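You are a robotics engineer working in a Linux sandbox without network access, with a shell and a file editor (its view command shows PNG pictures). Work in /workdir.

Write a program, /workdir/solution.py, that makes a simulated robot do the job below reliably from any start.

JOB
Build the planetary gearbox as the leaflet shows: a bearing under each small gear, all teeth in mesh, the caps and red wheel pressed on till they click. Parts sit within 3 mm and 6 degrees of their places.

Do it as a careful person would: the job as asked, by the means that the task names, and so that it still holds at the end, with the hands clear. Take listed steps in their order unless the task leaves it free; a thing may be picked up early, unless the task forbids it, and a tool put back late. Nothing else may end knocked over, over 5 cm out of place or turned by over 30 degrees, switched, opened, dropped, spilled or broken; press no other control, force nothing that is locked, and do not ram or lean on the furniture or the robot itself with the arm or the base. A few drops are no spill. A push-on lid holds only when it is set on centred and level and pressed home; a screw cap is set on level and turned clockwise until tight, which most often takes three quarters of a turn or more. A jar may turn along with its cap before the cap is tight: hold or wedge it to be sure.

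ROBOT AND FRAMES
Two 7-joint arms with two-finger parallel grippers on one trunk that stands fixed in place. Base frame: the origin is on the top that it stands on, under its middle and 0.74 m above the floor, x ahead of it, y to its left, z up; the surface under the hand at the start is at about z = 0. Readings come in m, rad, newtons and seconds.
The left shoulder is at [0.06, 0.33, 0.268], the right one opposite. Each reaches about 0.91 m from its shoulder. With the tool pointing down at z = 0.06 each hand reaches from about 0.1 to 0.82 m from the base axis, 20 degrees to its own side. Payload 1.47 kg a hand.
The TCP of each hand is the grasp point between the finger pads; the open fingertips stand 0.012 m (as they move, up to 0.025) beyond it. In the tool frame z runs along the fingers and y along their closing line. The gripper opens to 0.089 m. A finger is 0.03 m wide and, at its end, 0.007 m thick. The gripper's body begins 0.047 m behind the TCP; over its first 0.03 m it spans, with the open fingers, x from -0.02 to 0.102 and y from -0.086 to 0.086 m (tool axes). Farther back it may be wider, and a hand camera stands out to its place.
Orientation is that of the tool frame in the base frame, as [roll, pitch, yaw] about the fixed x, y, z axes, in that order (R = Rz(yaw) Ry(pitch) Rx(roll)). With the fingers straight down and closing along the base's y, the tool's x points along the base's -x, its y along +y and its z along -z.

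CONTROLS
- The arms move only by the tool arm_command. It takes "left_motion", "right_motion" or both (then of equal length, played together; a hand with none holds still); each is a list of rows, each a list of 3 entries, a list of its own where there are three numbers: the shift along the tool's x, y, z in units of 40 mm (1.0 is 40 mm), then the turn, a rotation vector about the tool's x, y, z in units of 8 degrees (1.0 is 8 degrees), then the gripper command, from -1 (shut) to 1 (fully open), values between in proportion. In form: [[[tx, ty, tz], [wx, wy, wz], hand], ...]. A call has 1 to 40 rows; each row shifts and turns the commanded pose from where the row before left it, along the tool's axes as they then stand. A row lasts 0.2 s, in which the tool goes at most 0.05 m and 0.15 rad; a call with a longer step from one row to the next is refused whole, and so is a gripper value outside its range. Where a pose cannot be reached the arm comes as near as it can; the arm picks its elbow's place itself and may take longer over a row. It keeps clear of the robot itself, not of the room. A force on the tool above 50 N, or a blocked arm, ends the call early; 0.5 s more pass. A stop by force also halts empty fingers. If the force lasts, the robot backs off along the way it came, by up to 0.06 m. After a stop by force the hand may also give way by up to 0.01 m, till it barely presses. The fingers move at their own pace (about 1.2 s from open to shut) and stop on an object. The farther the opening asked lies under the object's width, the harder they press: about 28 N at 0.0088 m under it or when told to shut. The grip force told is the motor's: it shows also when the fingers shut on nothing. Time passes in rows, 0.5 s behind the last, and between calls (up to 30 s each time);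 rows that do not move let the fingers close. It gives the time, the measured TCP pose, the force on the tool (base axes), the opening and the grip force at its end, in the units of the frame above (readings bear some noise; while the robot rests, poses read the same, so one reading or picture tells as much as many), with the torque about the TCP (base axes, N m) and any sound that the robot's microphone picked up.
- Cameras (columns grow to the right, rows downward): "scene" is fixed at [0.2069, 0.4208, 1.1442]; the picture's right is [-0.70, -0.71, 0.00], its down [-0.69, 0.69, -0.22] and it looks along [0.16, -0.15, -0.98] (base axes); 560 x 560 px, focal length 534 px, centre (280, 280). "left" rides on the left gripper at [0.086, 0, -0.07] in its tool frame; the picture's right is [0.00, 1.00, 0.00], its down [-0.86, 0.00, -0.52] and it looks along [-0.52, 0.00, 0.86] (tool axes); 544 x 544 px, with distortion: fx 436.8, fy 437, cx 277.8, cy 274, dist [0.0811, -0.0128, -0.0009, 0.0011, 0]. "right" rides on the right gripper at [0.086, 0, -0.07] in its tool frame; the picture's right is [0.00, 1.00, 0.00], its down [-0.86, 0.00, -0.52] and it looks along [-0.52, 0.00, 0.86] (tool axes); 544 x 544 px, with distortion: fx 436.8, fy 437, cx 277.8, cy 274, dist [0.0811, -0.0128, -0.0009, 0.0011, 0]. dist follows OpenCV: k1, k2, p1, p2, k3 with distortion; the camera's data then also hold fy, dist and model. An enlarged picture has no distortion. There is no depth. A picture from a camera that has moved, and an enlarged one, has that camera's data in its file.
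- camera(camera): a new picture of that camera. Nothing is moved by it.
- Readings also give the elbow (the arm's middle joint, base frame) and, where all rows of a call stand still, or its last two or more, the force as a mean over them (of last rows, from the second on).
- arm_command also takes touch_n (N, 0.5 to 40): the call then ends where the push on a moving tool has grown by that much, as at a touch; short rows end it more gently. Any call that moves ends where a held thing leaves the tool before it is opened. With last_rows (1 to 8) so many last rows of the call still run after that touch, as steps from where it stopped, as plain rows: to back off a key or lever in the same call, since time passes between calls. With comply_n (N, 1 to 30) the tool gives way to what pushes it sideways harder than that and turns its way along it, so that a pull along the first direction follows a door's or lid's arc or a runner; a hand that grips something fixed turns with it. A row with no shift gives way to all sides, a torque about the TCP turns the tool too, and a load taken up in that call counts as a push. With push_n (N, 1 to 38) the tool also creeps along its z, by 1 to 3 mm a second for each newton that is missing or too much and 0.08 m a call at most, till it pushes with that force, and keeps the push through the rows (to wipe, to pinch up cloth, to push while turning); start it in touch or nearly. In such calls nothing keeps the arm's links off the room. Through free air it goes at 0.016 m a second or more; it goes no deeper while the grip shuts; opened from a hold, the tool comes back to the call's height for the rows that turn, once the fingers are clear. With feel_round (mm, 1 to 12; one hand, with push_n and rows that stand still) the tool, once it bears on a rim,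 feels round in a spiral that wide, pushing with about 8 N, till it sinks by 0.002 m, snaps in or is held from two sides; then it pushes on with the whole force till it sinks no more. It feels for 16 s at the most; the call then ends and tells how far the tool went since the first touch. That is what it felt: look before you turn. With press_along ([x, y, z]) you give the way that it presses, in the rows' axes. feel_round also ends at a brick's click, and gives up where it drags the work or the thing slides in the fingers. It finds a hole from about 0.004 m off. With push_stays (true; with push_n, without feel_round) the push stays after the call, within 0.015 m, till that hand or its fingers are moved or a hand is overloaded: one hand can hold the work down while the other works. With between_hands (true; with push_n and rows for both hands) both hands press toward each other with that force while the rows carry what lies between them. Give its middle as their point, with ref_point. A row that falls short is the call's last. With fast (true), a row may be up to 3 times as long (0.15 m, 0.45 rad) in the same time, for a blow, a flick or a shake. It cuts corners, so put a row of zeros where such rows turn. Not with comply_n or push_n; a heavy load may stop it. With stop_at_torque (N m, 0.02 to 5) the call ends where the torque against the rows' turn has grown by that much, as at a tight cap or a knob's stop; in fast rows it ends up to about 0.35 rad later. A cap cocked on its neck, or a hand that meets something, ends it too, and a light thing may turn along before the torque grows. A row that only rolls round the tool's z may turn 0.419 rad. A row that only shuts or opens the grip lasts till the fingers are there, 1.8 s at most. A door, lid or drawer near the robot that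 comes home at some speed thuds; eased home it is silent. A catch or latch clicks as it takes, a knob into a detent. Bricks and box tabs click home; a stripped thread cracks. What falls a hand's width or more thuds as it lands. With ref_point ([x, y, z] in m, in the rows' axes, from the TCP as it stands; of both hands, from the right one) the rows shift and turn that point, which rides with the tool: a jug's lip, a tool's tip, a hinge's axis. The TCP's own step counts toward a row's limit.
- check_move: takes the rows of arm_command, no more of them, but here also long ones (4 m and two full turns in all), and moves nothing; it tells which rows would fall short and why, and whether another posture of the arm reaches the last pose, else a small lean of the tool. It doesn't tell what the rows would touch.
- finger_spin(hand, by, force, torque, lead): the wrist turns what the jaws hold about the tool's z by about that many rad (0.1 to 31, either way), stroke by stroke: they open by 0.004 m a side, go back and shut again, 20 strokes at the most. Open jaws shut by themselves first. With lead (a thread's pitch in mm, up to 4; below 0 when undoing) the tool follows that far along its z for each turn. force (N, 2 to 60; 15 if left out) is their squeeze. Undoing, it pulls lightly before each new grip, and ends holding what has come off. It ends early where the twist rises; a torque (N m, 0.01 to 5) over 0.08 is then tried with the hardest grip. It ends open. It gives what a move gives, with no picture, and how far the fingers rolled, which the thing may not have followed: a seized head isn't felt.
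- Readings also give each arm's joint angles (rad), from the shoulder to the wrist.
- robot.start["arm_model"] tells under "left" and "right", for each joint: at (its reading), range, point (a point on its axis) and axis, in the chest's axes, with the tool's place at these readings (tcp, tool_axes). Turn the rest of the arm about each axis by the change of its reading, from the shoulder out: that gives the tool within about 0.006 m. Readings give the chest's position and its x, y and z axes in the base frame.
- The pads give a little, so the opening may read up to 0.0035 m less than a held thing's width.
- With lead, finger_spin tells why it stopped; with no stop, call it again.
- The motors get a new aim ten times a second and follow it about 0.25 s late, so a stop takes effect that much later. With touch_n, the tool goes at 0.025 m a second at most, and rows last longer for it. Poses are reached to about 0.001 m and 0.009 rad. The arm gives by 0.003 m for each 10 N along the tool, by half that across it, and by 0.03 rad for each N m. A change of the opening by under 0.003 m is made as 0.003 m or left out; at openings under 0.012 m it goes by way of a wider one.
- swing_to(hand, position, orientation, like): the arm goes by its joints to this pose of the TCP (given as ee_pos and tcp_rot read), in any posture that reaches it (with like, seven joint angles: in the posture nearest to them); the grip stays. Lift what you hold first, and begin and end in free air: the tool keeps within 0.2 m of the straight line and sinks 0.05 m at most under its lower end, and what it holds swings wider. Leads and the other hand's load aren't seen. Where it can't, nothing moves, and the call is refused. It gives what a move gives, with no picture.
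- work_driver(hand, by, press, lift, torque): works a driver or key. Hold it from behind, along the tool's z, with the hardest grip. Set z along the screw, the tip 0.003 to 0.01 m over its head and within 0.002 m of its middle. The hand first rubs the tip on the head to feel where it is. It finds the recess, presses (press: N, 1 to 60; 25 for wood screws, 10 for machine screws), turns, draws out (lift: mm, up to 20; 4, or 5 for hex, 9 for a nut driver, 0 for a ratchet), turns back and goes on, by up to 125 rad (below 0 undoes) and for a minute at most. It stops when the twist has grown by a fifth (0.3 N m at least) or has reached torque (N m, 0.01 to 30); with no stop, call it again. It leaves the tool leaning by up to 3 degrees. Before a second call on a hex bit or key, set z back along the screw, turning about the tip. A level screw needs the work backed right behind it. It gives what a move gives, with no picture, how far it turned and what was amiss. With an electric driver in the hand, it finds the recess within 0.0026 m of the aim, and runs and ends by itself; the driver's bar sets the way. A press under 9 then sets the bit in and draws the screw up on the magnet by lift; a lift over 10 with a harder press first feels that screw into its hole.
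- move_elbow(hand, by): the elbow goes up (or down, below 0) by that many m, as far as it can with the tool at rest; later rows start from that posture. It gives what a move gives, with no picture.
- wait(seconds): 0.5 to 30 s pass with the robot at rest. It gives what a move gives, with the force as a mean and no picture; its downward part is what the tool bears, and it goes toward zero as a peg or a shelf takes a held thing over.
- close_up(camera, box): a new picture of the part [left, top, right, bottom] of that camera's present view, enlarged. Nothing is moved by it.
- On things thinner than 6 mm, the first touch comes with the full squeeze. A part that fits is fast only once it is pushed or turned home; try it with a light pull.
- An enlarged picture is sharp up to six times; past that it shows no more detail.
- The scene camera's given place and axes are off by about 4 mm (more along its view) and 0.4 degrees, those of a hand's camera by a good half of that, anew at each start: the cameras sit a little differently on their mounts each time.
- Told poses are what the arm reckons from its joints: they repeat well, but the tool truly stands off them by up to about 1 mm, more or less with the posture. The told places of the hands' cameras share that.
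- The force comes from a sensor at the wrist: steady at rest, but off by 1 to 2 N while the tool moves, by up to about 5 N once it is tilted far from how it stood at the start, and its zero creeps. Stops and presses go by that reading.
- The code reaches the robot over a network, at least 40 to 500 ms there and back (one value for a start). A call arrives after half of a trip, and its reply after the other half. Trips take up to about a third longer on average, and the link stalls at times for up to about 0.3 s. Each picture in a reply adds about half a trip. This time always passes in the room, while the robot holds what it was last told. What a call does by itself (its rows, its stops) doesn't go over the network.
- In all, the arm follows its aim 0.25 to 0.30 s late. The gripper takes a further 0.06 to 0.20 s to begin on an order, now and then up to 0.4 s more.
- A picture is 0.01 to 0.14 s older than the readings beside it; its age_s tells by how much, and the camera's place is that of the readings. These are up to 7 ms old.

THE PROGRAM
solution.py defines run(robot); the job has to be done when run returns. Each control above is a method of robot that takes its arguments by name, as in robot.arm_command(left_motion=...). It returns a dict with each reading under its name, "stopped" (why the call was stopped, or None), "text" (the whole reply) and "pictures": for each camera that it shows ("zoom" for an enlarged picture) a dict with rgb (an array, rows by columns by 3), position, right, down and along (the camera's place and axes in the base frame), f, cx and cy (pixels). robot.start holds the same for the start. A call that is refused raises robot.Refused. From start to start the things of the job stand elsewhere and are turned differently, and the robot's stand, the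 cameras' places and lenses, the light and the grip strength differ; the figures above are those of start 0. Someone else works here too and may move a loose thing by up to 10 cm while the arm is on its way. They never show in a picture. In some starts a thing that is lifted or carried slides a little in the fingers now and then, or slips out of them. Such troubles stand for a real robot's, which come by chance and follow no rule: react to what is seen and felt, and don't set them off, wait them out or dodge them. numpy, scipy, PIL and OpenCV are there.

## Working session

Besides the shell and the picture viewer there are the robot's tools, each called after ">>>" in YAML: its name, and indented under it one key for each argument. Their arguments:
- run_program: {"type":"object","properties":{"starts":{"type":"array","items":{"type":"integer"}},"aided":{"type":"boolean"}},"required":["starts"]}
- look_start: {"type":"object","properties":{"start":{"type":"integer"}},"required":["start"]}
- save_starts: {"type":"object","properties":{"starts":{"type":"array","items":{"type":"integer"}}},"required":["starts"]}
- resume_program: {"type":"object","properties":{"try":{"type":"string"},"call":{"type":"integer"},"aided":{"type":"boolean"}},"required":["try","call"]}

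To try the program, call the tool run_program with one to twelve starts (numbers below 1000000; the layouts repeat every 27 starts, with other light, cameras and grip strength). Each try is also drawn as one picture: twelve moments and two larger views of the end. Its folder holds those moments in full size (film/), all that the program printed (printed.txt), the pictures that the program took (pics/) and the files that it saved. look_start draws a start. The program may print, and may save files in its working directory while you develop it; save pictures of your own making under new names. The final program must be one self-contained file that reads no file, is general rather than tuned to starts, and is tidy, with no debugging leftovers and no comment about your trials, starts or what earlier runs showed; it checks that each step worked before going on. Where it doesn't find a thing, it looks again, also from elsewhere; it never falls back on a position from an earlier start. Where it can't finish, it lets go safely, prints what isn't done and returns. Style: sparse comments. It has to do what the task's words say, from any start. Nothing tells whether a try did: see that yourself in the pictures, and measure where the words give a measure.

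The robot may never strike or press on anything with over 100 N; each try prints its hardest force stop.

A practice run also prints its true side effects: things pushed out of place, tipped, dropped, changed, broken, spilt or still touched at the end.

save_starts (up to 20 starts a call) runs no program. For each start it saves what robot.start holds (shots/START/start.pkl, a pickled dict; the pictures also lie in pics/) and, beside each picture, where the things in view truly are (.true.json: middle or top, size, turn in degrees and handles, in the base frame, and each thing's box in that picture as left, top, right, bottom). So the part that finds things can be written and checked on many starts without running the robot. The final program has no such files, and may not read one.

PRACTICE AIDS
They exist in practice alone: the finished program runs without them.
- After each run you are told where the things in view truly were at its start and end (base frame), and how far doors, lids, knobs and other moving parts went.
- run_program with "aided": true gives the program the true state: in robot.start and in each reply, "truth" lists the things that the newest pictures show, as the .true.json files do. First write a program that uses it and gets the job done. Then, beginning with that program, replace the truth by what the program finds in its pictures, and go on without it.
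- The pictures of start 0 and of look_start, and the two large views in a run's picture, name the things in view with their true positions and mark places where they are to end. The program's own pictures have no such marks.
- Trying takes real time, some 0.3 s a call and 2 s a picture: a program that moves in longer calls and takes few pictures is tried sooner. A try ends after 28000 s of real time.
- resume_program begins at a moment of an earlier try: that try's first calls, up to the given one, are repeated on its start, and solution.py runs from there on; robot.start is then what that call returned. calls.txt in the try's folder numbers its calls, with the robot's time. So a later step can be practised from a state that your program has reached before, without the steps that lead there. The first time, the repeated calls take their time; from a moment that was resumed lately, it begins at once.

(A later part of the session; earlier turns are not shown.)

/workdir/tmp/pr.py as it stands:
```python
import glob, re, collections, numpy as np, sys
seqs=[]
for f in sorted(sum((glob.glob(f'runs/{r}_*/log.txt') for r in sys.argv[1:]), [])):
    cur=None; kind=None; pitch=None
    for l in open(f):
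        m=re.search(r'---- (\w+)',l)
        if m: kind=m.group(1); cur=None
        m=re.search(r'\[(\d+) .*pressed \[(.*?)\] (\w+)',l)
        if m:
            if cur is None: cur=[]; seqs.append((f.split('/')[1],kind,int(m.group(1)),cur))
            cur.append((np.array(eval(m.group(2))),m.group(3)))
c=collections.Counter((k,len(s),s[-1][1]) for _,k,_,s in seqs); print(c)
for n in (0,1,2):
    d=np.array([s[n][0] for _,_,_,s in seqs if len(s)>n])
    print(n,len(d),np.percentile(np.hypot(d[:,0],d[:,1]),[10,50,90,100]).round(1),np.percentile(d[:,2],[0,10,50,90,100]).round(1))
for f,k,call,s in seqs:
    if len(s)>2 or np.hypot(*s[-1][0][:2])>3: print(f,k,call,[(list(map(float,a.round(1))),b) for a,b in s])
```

>>> run_program:
  starts: [1005,1000,6000,6001,6003,6011]

```text
start 1005: the program ran to its end; ended at 1022 s after 505 calls; force stops 0; side effects: none; picture: runs/030_start1005/film.png
truly, at the start (base frame, m): gearbox base middle [0.272, 0.265, 0.03], turned -87.0 degrees; ball bearing middle [0.408, 0.549, 0.016], turned -90.0 degrees; ball bearing middle [0.407, 0.509, 0.016], turned -90.0 degrees; ball bearing middle [0.407, 0.469, 0.016], turned -90.0 degrees; ball bearing middle [0.407, 0.429, 0.016], turned -90.0 degrees; sun gear middle [0.064, 0.452, 0.025], turned -31.0 degrees; planet gear middle [0.289, 0.591, 0.013], turned 167.0 degrees; planet gear middle [0.108, 0.548, 0.013], turned 43.0 degrees; ring gear middle [0.28, 0.471, 0.008], turned -96.0 degrees; spacer middle [0.021, 0.172, 0.015], turned 112.0 degrees; spacer middle [0.401, 0.21, 0.015], turned -125.0 degrees; spacer middle [0.533, 0.05, 0.015], turned -80.0 degrees; cover frame middle [0.246, 0.031, 0.011], turned 100.0 degrees; locking cap middle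 [0.401, 0.01, 0.008], turned -119.0 degrees; locking cap middle [0.396, 0.073, 0.008], turned -31.0 degrees; locking cap middle [0.3, -0.095, 0.008], turned 39.0 degrees
truly, at the end (base frame, m): gearbox base middle [0.273, 0.265, 0.03], turned -87.0 degrees; sun gear middle [0.273, 0.266, 0.039], turned 152.0 degrees; planet gear middle [0.254, 0.296, 0.027], turned -72.0 degrees; planet gear middle [0.257, 0.233, 0.027], turned -162.0 degrees; planet gear middle [0.309, 0.267, 0.027], turned -43.0 degrees; ring gear middle [0.274, 0.265, 0.02], turned -87.0 degrees; spacer middle [0.336, 0.208, 0.027], turned 81.0 degrees; spacer middle [0.216, 0.203, 0.027], turned -154.0 degrees; spacer middle [0.33, 0.328, 0.027], turned 103.0 degrees; spacer middle [0.21, 0.322, 0.027], turned -48.0 degrees; cover frame middle [0.273, 0.266, 0.045], turned 93.0 degrees; locking cap middle [0.335, 0.208, 0.058], turned -42.0 degrees; locking cap middle [0.21, 0.322, 0.058], turned 4.0 degrees; locking cap middle [0.33, 0.328, 0.058], turned 132.0 degrees; drive wheel middle [0.273, 0.266, 0.061], turned 126.0 degrees; leaflet middle [0.544, 0.349, 0.133], turned -90.0 degrees
The gearbox is built.

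start 1000: the program ran to its end; ended at 1076 s after 547 calls; force stops 0; side effects: none; picture: runs/030_start1000/film.png
truly, at the start (base frame, m): gearbox base middle [0.258, 0.246, 0.03], turned -83.0 degrees; ball bearing middle [0.467, 0.418, 0.016], turned -101.0 degrees; ball bearing middle [0.459, 0.378, 0.016], turned -101.0 degrees; ball bearing middle [0.452, 0.339, 0.016], turned -101.0 degrees; ball bearing middle [0.444, 0.3, 0.016], turned -101.0 degrees; sun gear middle [0.359, 0.39, 0.025], turned 102.0 degrees; planet gear middle [0.396, 0.578, 0.013], turned 18.0 degrees; planet gear middle [0.157, 0.563, 0.013], turned -92.0 degrees; planet gear middle [0.105, 0.649, 0.013], turned -141.0 degrees; ring gear middle [0.2, 0.435, 0.008], turned -108.0 degrees; spacer middle [0.376, 0.193, 0.015], turned 125.0 degrees; spacer middle [0.094, -0.01, 0.015], turned 64.0 degrees; spacer middle [0.398, 0.064, 0.015], turned 74.0 degrees; spacer middle [0.366, 0.115, 0.015], turned 13.0 degrees; cover frame middle [0.224, 0.052, 0.014], turned -79.0 degrees; locking cap middle [0.457, 0.065, 0.008], turned 50.0 degrees
truly, at the end (base frame, m): gearbox base middle [0.259, 0.247, 0.03], turned -82.0 degrees; sun gear middle [0.259, 0.247, 0.039], turned 67.0 degrees; planet gear middle [0.237, 0.276, 0.027], turned -68.0 degrees; planet gear middle [0.295, 0.251, 0.027], turned -157.0 degrees; planet gear middle [0.246, 0.214, 0.027], turned 23.0 degrees; ring gear middle [0.259, 0.247, 0.02], turned -152.0 degrees; spacer middle [0.208, 0.18, 0.027], turned -97.0 degrees; spacer middle [0.191, 0.299, 0.027], turned 5.0 degrees; spacer middle [0.311, 0.314, 0.027], turned 76.0 degrees; cover frame middle [0.26, 0.247, 0.045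], turned -82.0 degrees; locking cap middle [0.31, 0.314, 0.058], turned -42.0 degrees; locking cap middle [0.191, 0.298, 0.058], turned 176.0 degrees; locking cap middle [0.207, 0.179, 0.058], turned -54.0 degrees; locking cap middle [0.326, 0.195, 0.058], turned 110.0 degrees; drive wheel middle [0.259, 0.247, 0.061], turned -126.0 degrees; cover rest middle [0.224, 0.052, 0.005], turned -79.0 degrees
The gearbox is built.

start 6000: the program ran to its end; ended at 982 s after 502 calls; force stops 0; side effects: none; picture: runs/030_start6000/film.png
truly, at the start (base frame, m): gearbox base middle [0.272, 0.265, 0.03], turned -87.0 degrees; ball bearing middle [0.408, 0.549, 0.016], turned -90.0 degrees; ball bearing middle [0.407, 0.509, 0.016], turned -90.0 degrees; ball bearing middle [0.407, 0.469, 0.016], turned -90.0 degrees; ball bearing middle [0.407, 0.429, 0.016], turned -90.0 degrees; sun gear middle [0.064, 0.452, 0.025], turned -31.0 degrees; planet gear middle [0.289, 0.591, 0.013], turned 167.0 degrees; planet gear middle [0.108, 0.548, 0.013], turned 43.0 degrees; ring gear middle [0.28, 0.471, 0.008], turned -96.0 degrees; spacer middle [0.021, 0.172, 0.015], turned 112.0 degrees; spacer middle [0.401, 0.21, 0.015], turned -125.0 degrees; spacer middle [0.533, 0.05, 0.015], turned -80.0 degrees; cover frame middle [0.246, 0.031, 0.011], turned 100.0 degrees; locking cap middle [0.401, 0.01, 0.008], turned -119.0 degrees; locking cap middle [0.396, 0.073, 0.008], turned -31.0 degrees; locking cap middle [0.3, -0.095, 0.008], turned 39.0 degrees
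truly, at the end (base frame, m): gearbox base middle [0.273, 0.265, 0.03], turned -87.0 degrees; sun gear middle [0.273, 0.265, 0.039], turned 153.0 degrees; planet gear middle [0.254, 0.295, 0.027], turned -72.0 degrees; planet gear middle [0.257, 0.233, 0.027], turned -161.0 degrees; planet gear middle [0.309, 0.267, 0.027], turned -43.0 degrees; ring gear middle [0.274, 0.264, 0.02], turned -167.0 degrees; spacer middle [0.21, 0.322, 0.027], turned -140.0 degrees; spacer middle [0.216, 0.202, 0.027], turned 103.0 degrees; spacer middle [0.331, 0.327, 0.027], turned 117.0 degrees; cover frame middle [0.274, 0.265, 0.045], turned 93.0 degrees; locking cap middle [0.336, 0.207, 0.058], turned -42.0 degrees; locking cap middle [0.21, 0.322, 0.058], turned -29.0 degrees; locking cap middle [0.33, 0.327, 0.058], turned 132.0 degrees; locking cap middle [0.216, 0.202, 0.058], turned 40.0 degrees; drive wheel middle [0.273, 0.265, 0.061], turned 136.0 degrees; leaflet middle [0.544, 0.349, 0.133], turned -90.0 degrees
The gearbox is built.

start 6001: the program ran to its end; ended at 939 s after 488 calls; force stops 0; side effects: none; picture: runs/030_start6001/film.png
truly, at the start (base frame, m): gearbox base middle [0.347, 0.204, 0.03], turned -120.0 degrees; ball bearing middle [0.578, 0.256, 0.016], turned -134.0 degrees; ball bearing middle [0.55, 0.228, 0.016], turned -134.0 degrees; ball bearing middle [0.522, 0.199, 0.016], turned -134.0 degrees; ball bearing middle [0.494, 0.171, 0.016], turned -134.0 degrees; sun gear middle [0.627, 0.339, 0.025], turned -141.0 degrees; planet gear middle [0.694, 0.417, 0.013], turned 28.0 degrees; planet gear middle [0.556, 0.58, 0.013], turned 165.0 degrees; planet gear middle [0.748, 0.294, 0.013], turned -67.0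 degrees; ring gear middle [0.431, 0.402, 0.008], turned 20.0 degrees; spacer middle [-0.025, 0.167, 0.015], turned -17.0 degrees; spacer middle [0.073, 0.066, 0.015], turned -78.0 degrees; spacer middle [0.206, -0.139, 0.015], turned -71.0 degrees; spacer middle [0.349, -0.149, 0.015], turned -123.0 degrees; cover frame middle [0.24, 0.057, 0.014], turned -135.0 degrees; locking cap middle [0.105, 0.018, 0.008], turned 165.0 degrees
truly, at the end (base frame, m): gearbox base middle [0.348, 0.205, 0.03], turned -120.0 degrees; sun gear middle [0.348, 0.205, 0.039], turned -180.0 degrees; planet gear middle [0.379, 0.187, 0.027], turned -15.0 degrees; planet gear middle [0.317, 0.187, 0.027], turned 134.0 degrees; planet gear middle [0.348, 0.241, 0.027], turned 16.0 degrees; ring gear middle [0.347, 0.206, 0.02], turned -50.0 degrees; spacer middle [0.266, 0.182, 0.027], turned -38.0 degrees; spacer middle [0.325, 0.287, 0.027], turned 97.0 degrees; spacer middle [0.37, 0.123, 0.027], turned -6.0 degrees; cover frame middle [0.348, 0.205, 0.045], turned -120.0 degrees; locking cap middle [0.325, 0.287, 0.058], turned -164.0 degrees; locking cap middle [0.266, 0.182, 0.058], turned 27.0 degrees; locking cap middle [0.37, 0.123, 0.058], turned -23.0 degrees; drive wheel middle [0.348, 0.206, 0.062], turned 162.0 degrees; cover rest middle [0.24, 0.057, 0.005], turned -135.0 degrees
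The gearbox is built.

start 6003: the program ran to its end; ended at 861 s after 443 calls; force stops 0; side effects: none; picture: runs/030_start6003/film.png
truly, at the start (base frame, m): gearbox base middle [0.319, -0.111, 0.03], turned -45.0 degrees; ball bearing middle [0.276, 0.141, 0.016], turned -46.0 degrees; ball bearing middle [0.304, 0.112, 0.016], turned -46.0 degrees; ball bearing middle [0.332, 0.083, 0.016], turned -46.0 degrees; ball bearing middle [0.36, 0.055, 0.016], turned -46.0 degrees; sun gear middle [-0.022, -0.099, 0.025], turned -98.0 degrees; planet gear middle [0.182, -0.234, 0.013], turned 115.0 degrees; planet gear middle [0.147, 0.249, 0.013], turned -72.0 degrees; planet gear middle [0.122, 0.162, 0.013], turned 102.0 degrees; ring gear middle [0.185, -0.004, 0.008], turned -35.0 degrees; spacer middle [0.607, -0.218, 0.015], turned 25.0 degrees; spacer middle [0.733, -0.253, 0.015], turned 152.0 degrees; spacer middle [0.566, -0.172, 0.015], turned 13.0 degrees; spacer middle [0.629, -0.311, 0.015], turned 113.0 degrees; cover frame middle [0.442, -0.283, 0.014], turned -47.0 degrees; locking cap middle [0.532, -0.359, 0.008], turned 20.0 degrees
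truly, at the end (base frame, m): gearbox base middle [0.32, -0.112, 0.03], turned -45.0 degrees; sun gear middle [0.32, -0.112, 0.039], turned -14.0 degrees; planet gear middle [0.285, -0.103, 0.027], turned 91.0 degrees; planet gear middle [0.33, -0.147, 0.027], turned -90.0 degrees; planet gear middle [0.346, -0.086, 0.027], turned 90.0 degrees; ring gear middle [0.32, -0.112, 0.02], turned -75.0 degrees; spacer middle [0.32, -0.196, 0.027], turned -123.0 degrees; spacer middle [0.32, -0.027, 0.027], turned -112.0 degrees; spacer middle [0.235, -0.112, 0.027], turned 151.0 degrees; spacer middle [0.405, -0.112, 0.027], turned 113.0 degrees; cover frame middle [0.32, -0.112, 0.045], turned -45.0 degrees; locking cap middle [0.32, -0.027, 0.058], turned -54.0 degrees; locking cap middle [0.235, -0.112, 0.058], turned 31.0 degrees; locking cap middle [0.405, -0.112, 0.058], turned -135.0 degrees; locking cap middle [0.32, -0.197, 0.058], turned -132.0 degrees; drive wheel middle [0.32, -0.112, 0.061], turned 147.0 degrees
The gearbox is built.

start 6011: the program ran to its end; ended at 961 s after 506 calls; force stops 0; side effects: none; picture: runs/030_start6011/film.png
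truly, at the start (base frame, m): gearbox base middle [0.215, 0.043, 0.03], turned -6.0 degrees; ball bearing middle [0.387, 0.333, 0.016], turned -90.0 degrees; ball bearing middle [0.387, 0.293, 0.016], turned -90.0 degrees; ball bearing middle [0.388, 0.253, 0.016], turned -90.0 degrees; ball bearing middle [0.388, 0.213, 0.016], turned -90.0 degrees; sun gear middle [0.476, 0.418, 0.025], turned -55.0 degrees; planet gear middle [0.216, 0.418, 0.013], turned -108.0 degrees; planet gear middle [0.247, 0.537, 0.013], turned -170.0 degrees; planet gear middle [0.32, 0.418, 0.013], turned -170.0 degrees; ring gear middle [0.212, 0.233, 0.008], turned -73.0 degrees; spacer middle [0.308, -0.3, 0.015], turned -26.0 degrees; spacer middle [0.063, -0.058, 0.015], turned -71.0 degrees; spacer middle [0.193, -0.074, 0.015], turned -157.0 degrees; spacer middle [0.337, -0.395, 0.015], turned 70.0 degrees; cover frame middle [0.314, -0.15, 0.014], turned -74.0 degrees; locking cap middle [0.146, -0.183, 0.008], turned 46.0 degrees
truly, at the end (base frame, m): gearbox base middle [0.215, 0.043, 0.03], turned -6.0 degrees; sun gear middle [0.216, 0.043, 0.039], turned -124.0 degrees; planet gear middle [0.245, 0.022, 0.027], turned 38.0 degrees; planet gear middle [0.183, 0.028, 0.027], turned 158.0 degrees; planet gear middle [0.219, 0.079, 0.027], turned 69.0 degrees; ring gear middle [0.216, 0.044, 0.02], turned -36.0 degrees; spacer middle [0.162, 0.109, 0.027], turned -75.0 degrees; spacer middle [0.269, -0.023, 0.027], turned -30.0 degrees; spacer middle [0.281, 0.097, 0.027], turned -177.0 degrees; spacer middle [0.15, -0.01, 0.027], turned 124.0 degrees; cover frame middle [0.216, 0.043, 0.045], turned -96.0 degrees; locking cap middle [0.162, 0.109, 0.058], turned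 40.0 degrees; locking cap middle [0.281, 0.097, 0.058], turned -111.0 degrees; locking cap middle [0.149, -0.011, 0.058], turned -58.0 degrees; locking cap middle [0.269, -0.023, 0.058], turned -64.0 degrees; drive wheel middle [0.216, 0.043, 0.061], turned 13.0 degrees
The gearbox is built.
```

```bash
cd /workdir; python tmp/pr.py 030; grep -E "TROUBLE|BUG|STOP|LOST" runs/030_*/log.txt
```

```text
Counter({('cap', 1, 'snap'): 13, ('cap', 2, 'snap'): 11, ('wheel', 1, 'snap'): 4, ('wheel', 2, 'snap'): 1, ('wheel', 1, 'None'): 1})
0 30 [0.4 0.8 1.4 2.1] [-1.1 -0.9 -0.2  0.7  1.3]
1 12 [0.5 1.1 4.  5.4] [-1.8 -1.4 -0.8 -0.5 -0.4]
runs/030_start1000/log.txt:[470 933s p124] STOP swing_to stopped (right hand): the held thing left the tool; the commanded pose is now the measured one
runs/030_start1000/log.txt:[470 933s p124] TROUBLE the cap has slipped out
runs/030_start1000/log.txt:[470 933s p124] LOST cap [484.40,-86.40,140.20]
runs/030_start6001/log.txt:[169 320s p56] TROUBLE the planet is not between the fingers
runs/030_start6001/log.txt:[173 325s p57] TROUBLE the planet is no longer there
runs/030_start6003/log.txt:[231 442s p68] TROUBLE there is no room to take the spacer
runs/030_start6011/log.txt:[221 406s p64] TROUBLE the ring is not between the fingers
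runs/030_start6011/log.txt:[225 411s p65] TROUBLE the ring is no longer there
runs/030_start6011/log.txt:[445 845s p118] TROUBLE the cap does not come to rest on the tableTraceback (most recent call last):
  File "/workdir/tmp/pr.py", line 15, in <module>
    print(n,len(d),np.percentile(np.hypot(d[:,0],d[:,1]),[10,50,90,100]).round(1),np.percentile(d[:,2],[0,10,50,90,100]).round(1))
                                          ~^^^^^
IndexError: too many indices for array: array is 1-dimensional, but 2 were indexed
```

View /workdir/runs/030_start6011/film.png

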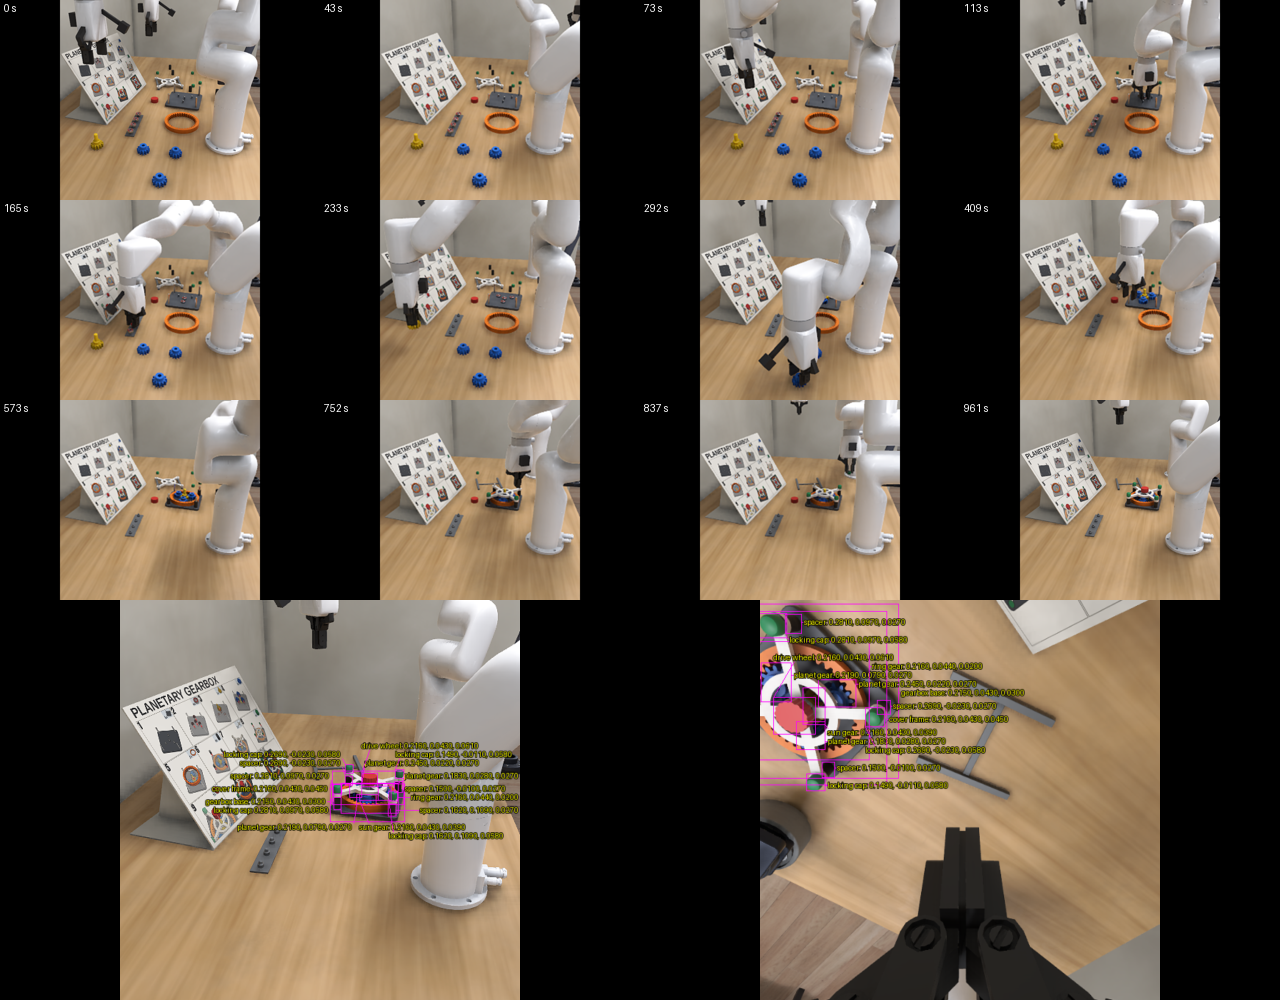

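```bash
cd /workdir; grep -B3 -A3 "pressed.*None" runs/030_*/log.txt | grep -A4 -B4 -- "---- wheel" | tail -30; for r in runs/030_*; do echo $r; tail -4 $r/log.txt; done; sed -n '/^\[42[0-9] /,/^\[47[0-9] /p' runs/030_start6011/log.txt | head -50
```

```text
runs/030_start1005/log.txt-[465 938s p118] lowered 0.15 [0.16,0.21,-0.15] [-0.09,0.27,-0.80]
runs/030_start1005/log.txt-[468 942s p119] seated [0.38,0.40,0.18] [0.13,-0.29,0.00] q 0.94
runs/030_start1005/log.txt:[472 952s p119] pressed [0.33,0.78,-0.30] None pitch 0.00
runs/030_start1005/log.txt-[475 961s p119] pressed [-0.47,-0.82,-1.40] snap pitch 0.00
runs/030_start1005/log.txt-[477 963s p119] ---- wheel 0
runs/030_start1005/log.txt-[477 963s p119] plan right [480.73,59.36,9.00] False pitch 0.00 lean 0.00
--
runs/030_start1005/log.txt-[490 987s p123] in hand [1.20,0.19,0.15] [-0.02,-0.04,0.18] ray -0.72 q 0.95
runs/030_start1005/log.txt-[491 992s p123] lowered 1.13 [0.38,-0.33,-1.13] [-0.26,0.67,-0.50]
--
runs/030_start6003/log.txt-[406 793s p112] lowered 1.23 [0.30,0.50,-1.23] [0.47,0.60,-0.70]
runs/030_start6003/log.txt-[409 797s p113] seated [0.30,0.03,1.57] [0.08,-0.36,0.00] q 0.90
runs/030_start6003/log.txt:[413 806s p113] pressed [0.97,0.67,0.72] None pitch 0.00
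runs/030_start6003/log.txt-[416 814s p113] pressed [-0.13,-0.33,-0.68] snap pitch 0.00
runs/030_start6003/log.txt-[418 816s p113] ---- wheel 0
runs/030_start6003/log.txt-[418 816s p113] plan left [482.24,-82.37,9.00] False pitch 0.00 lean 0.00
--
runs/030_start6011/log.txt-[470 894s p123] in hand [-0.27,-0.33,0.30] [-0.25,0.07,0.00] ray 0.40 q 0.92
runs/030_start6011/log.txt-[471 898s p123] lowered 0.66 [0.48,-0.22,-0.66] [-0.11,0.70,-0.70]
runs/030_start6011/log.txt-[474 901s p124] seated [-0.42,0.34,0.90] [0.15,0.10,-0.00] q 0.90
runs/030_start6011/log.txt:[478 910s p124] pressed [0.43,-0.28,0.42] None pitch 0.00
runs/030_start6011/log.txt-[481 918s p124] pressed [0.13,0.62,-0.68] snap pitch 0.00
runs/030_start6011/log.txt-[483 920s p124] ---- wheel 0
runs/030_start6011/log.txt-[483 920s p124] plan right [349.33,65.79,9.00] False pitch 0.00 lean 0.00
runs/030_start1000
[536 1059s p141] lowered 1.53 [0.42,-0.11,-1.53] [-0.10,0.04,-0.50]
[539 1063s p142] seated [0.51,-0.00,1.39] [0.06,-0.09,-0.09] q 0.94
[543 1072s p142] pressed [0.55,-0.33,0.35] snap pitch 0.00
[546 1076s p142] end 2031
runs/030_start1005
[494 996s p124] seated [0.37,0.12,1.37] [-0.02,-0.05,-0.03] q 0.92
[498 1007s p124] pressed [-0.00,0.81,1.26] None pitch 0.00
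[501 1015s p124] pressed [0.40,1.11,-0.44] snap pitch 0.00
[505 1022s p124] end 1928
runs/030_start6000
[491 962s p123] lowered 1.15 [0.91,-0.23,-1.15] [-0.24,-0.15,-1.10]
[494 965s p124] seated [-0.28,-0.21,1.07] [-0.01,0.17,-0.23] q 0.88
[498 975s p124] pressed [-0.12,1.23,-0.23] snap pitch 0.00
[502 982s p124] end 1834
runs/030_start6001
[478 922s p129] lowered 0.98 [0.45,0.24,-0.98] [-0.19,-0.12,-0.00]
[481 925s p130] seated [0.10,0.73,1.21] [-0.07,-0.16,-0.06] q 0.93
[485 935s p130] pressed [1.03,0.89,1.01] None pitch 0.00
[488 939s p130] end 1799
runs/030_start6003
[432 842s p117] lowered 1.20 [0.81,-0.07,-1.20] [-1.39,-0.01,0.30]
[435 846s p118] seated [-0.20,-0.84,1.48] [0.07,0.06,-0.07] q 0.95
[439 856s p118] pressed [0.64,-0.81,-0.21] snap pitch 0.00
[443 861s p118] end 1683
runs/030_start6011
[496 945s p128] lowered 1.14 [0.55,0.02,-1.14] [-0.80,-0.14,-0.30]
[499 948s p129] seated [0.27,0.23,1.44] [0.10,0.02,-0.18] q 0.93
[503 958s p129] pressed [0.66,1.38,0.66] snap pitch 0.00
[506 961s p129] end 1772
[421 793s p115] seated [0.30,0.40,0.62] [0.09,-0.29,0.00] q 0.92
[425 801s p115] pressed [-0.24,1.00,-0.73] snap pitch 0.00
[427 804s p115] ---- cap 0
[427 804s p115] plan left [194.61,-331.13,8.00] True pitch 15.00 lean 0.00
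[435 818s p117] measured cap [192.28,-331.64,8.15] axis -142.09 lean 0.27 n 1 q 0.94
[438 826s p117] closed 18.10 [-0.02,0.03,0.04] [-0.50,-0.30,0.10]
[443 837s p118] in hand [-0.28,-0.28,0.45] [0.52,0.12,-0.14] ray 0.53 q 0.93
[445 845s p118] set down 66.72 drop -0.00 lean 0.00
[445 845s p118] TROUBLE the cap does not come to rest on the table
[446 848s p118] ---- cap 1
[448 852s p119] in hand [-0.21,-0.34,0.33] [0.22,0.96,-0.06] ray 0.39 q 0.92
[450 857s p119] set down 0.34 drop 0.00 lean 0.00
[453 862s p119] plan right [59.61,123.36,8.00] False pitch 0.00 lean 0.00
[462 878s p121] measured cap [60.03,123.61,8.44] axis -99.45 lean 0.23 n 1 q 0.95
[465 886s p121] closed 17.70 [-0.62,-0.13,-0.34] [-0.20,-0.20,0.00]
[468 890s p122] base [-0.98,-1.13,-0.06] [-0.52,-0.67,16.90] z 0.17 q 0.84
[468 890s p122] in hand [-0.42,-0.29,0.47] [-0.21,-0.39,-0.00] ray 0.63 q 0.88
[470 894s p123] in hand [-0.27,-0.33,0.30] [-0.25,0.07,0.00] ray 0.40 q 0.92
```

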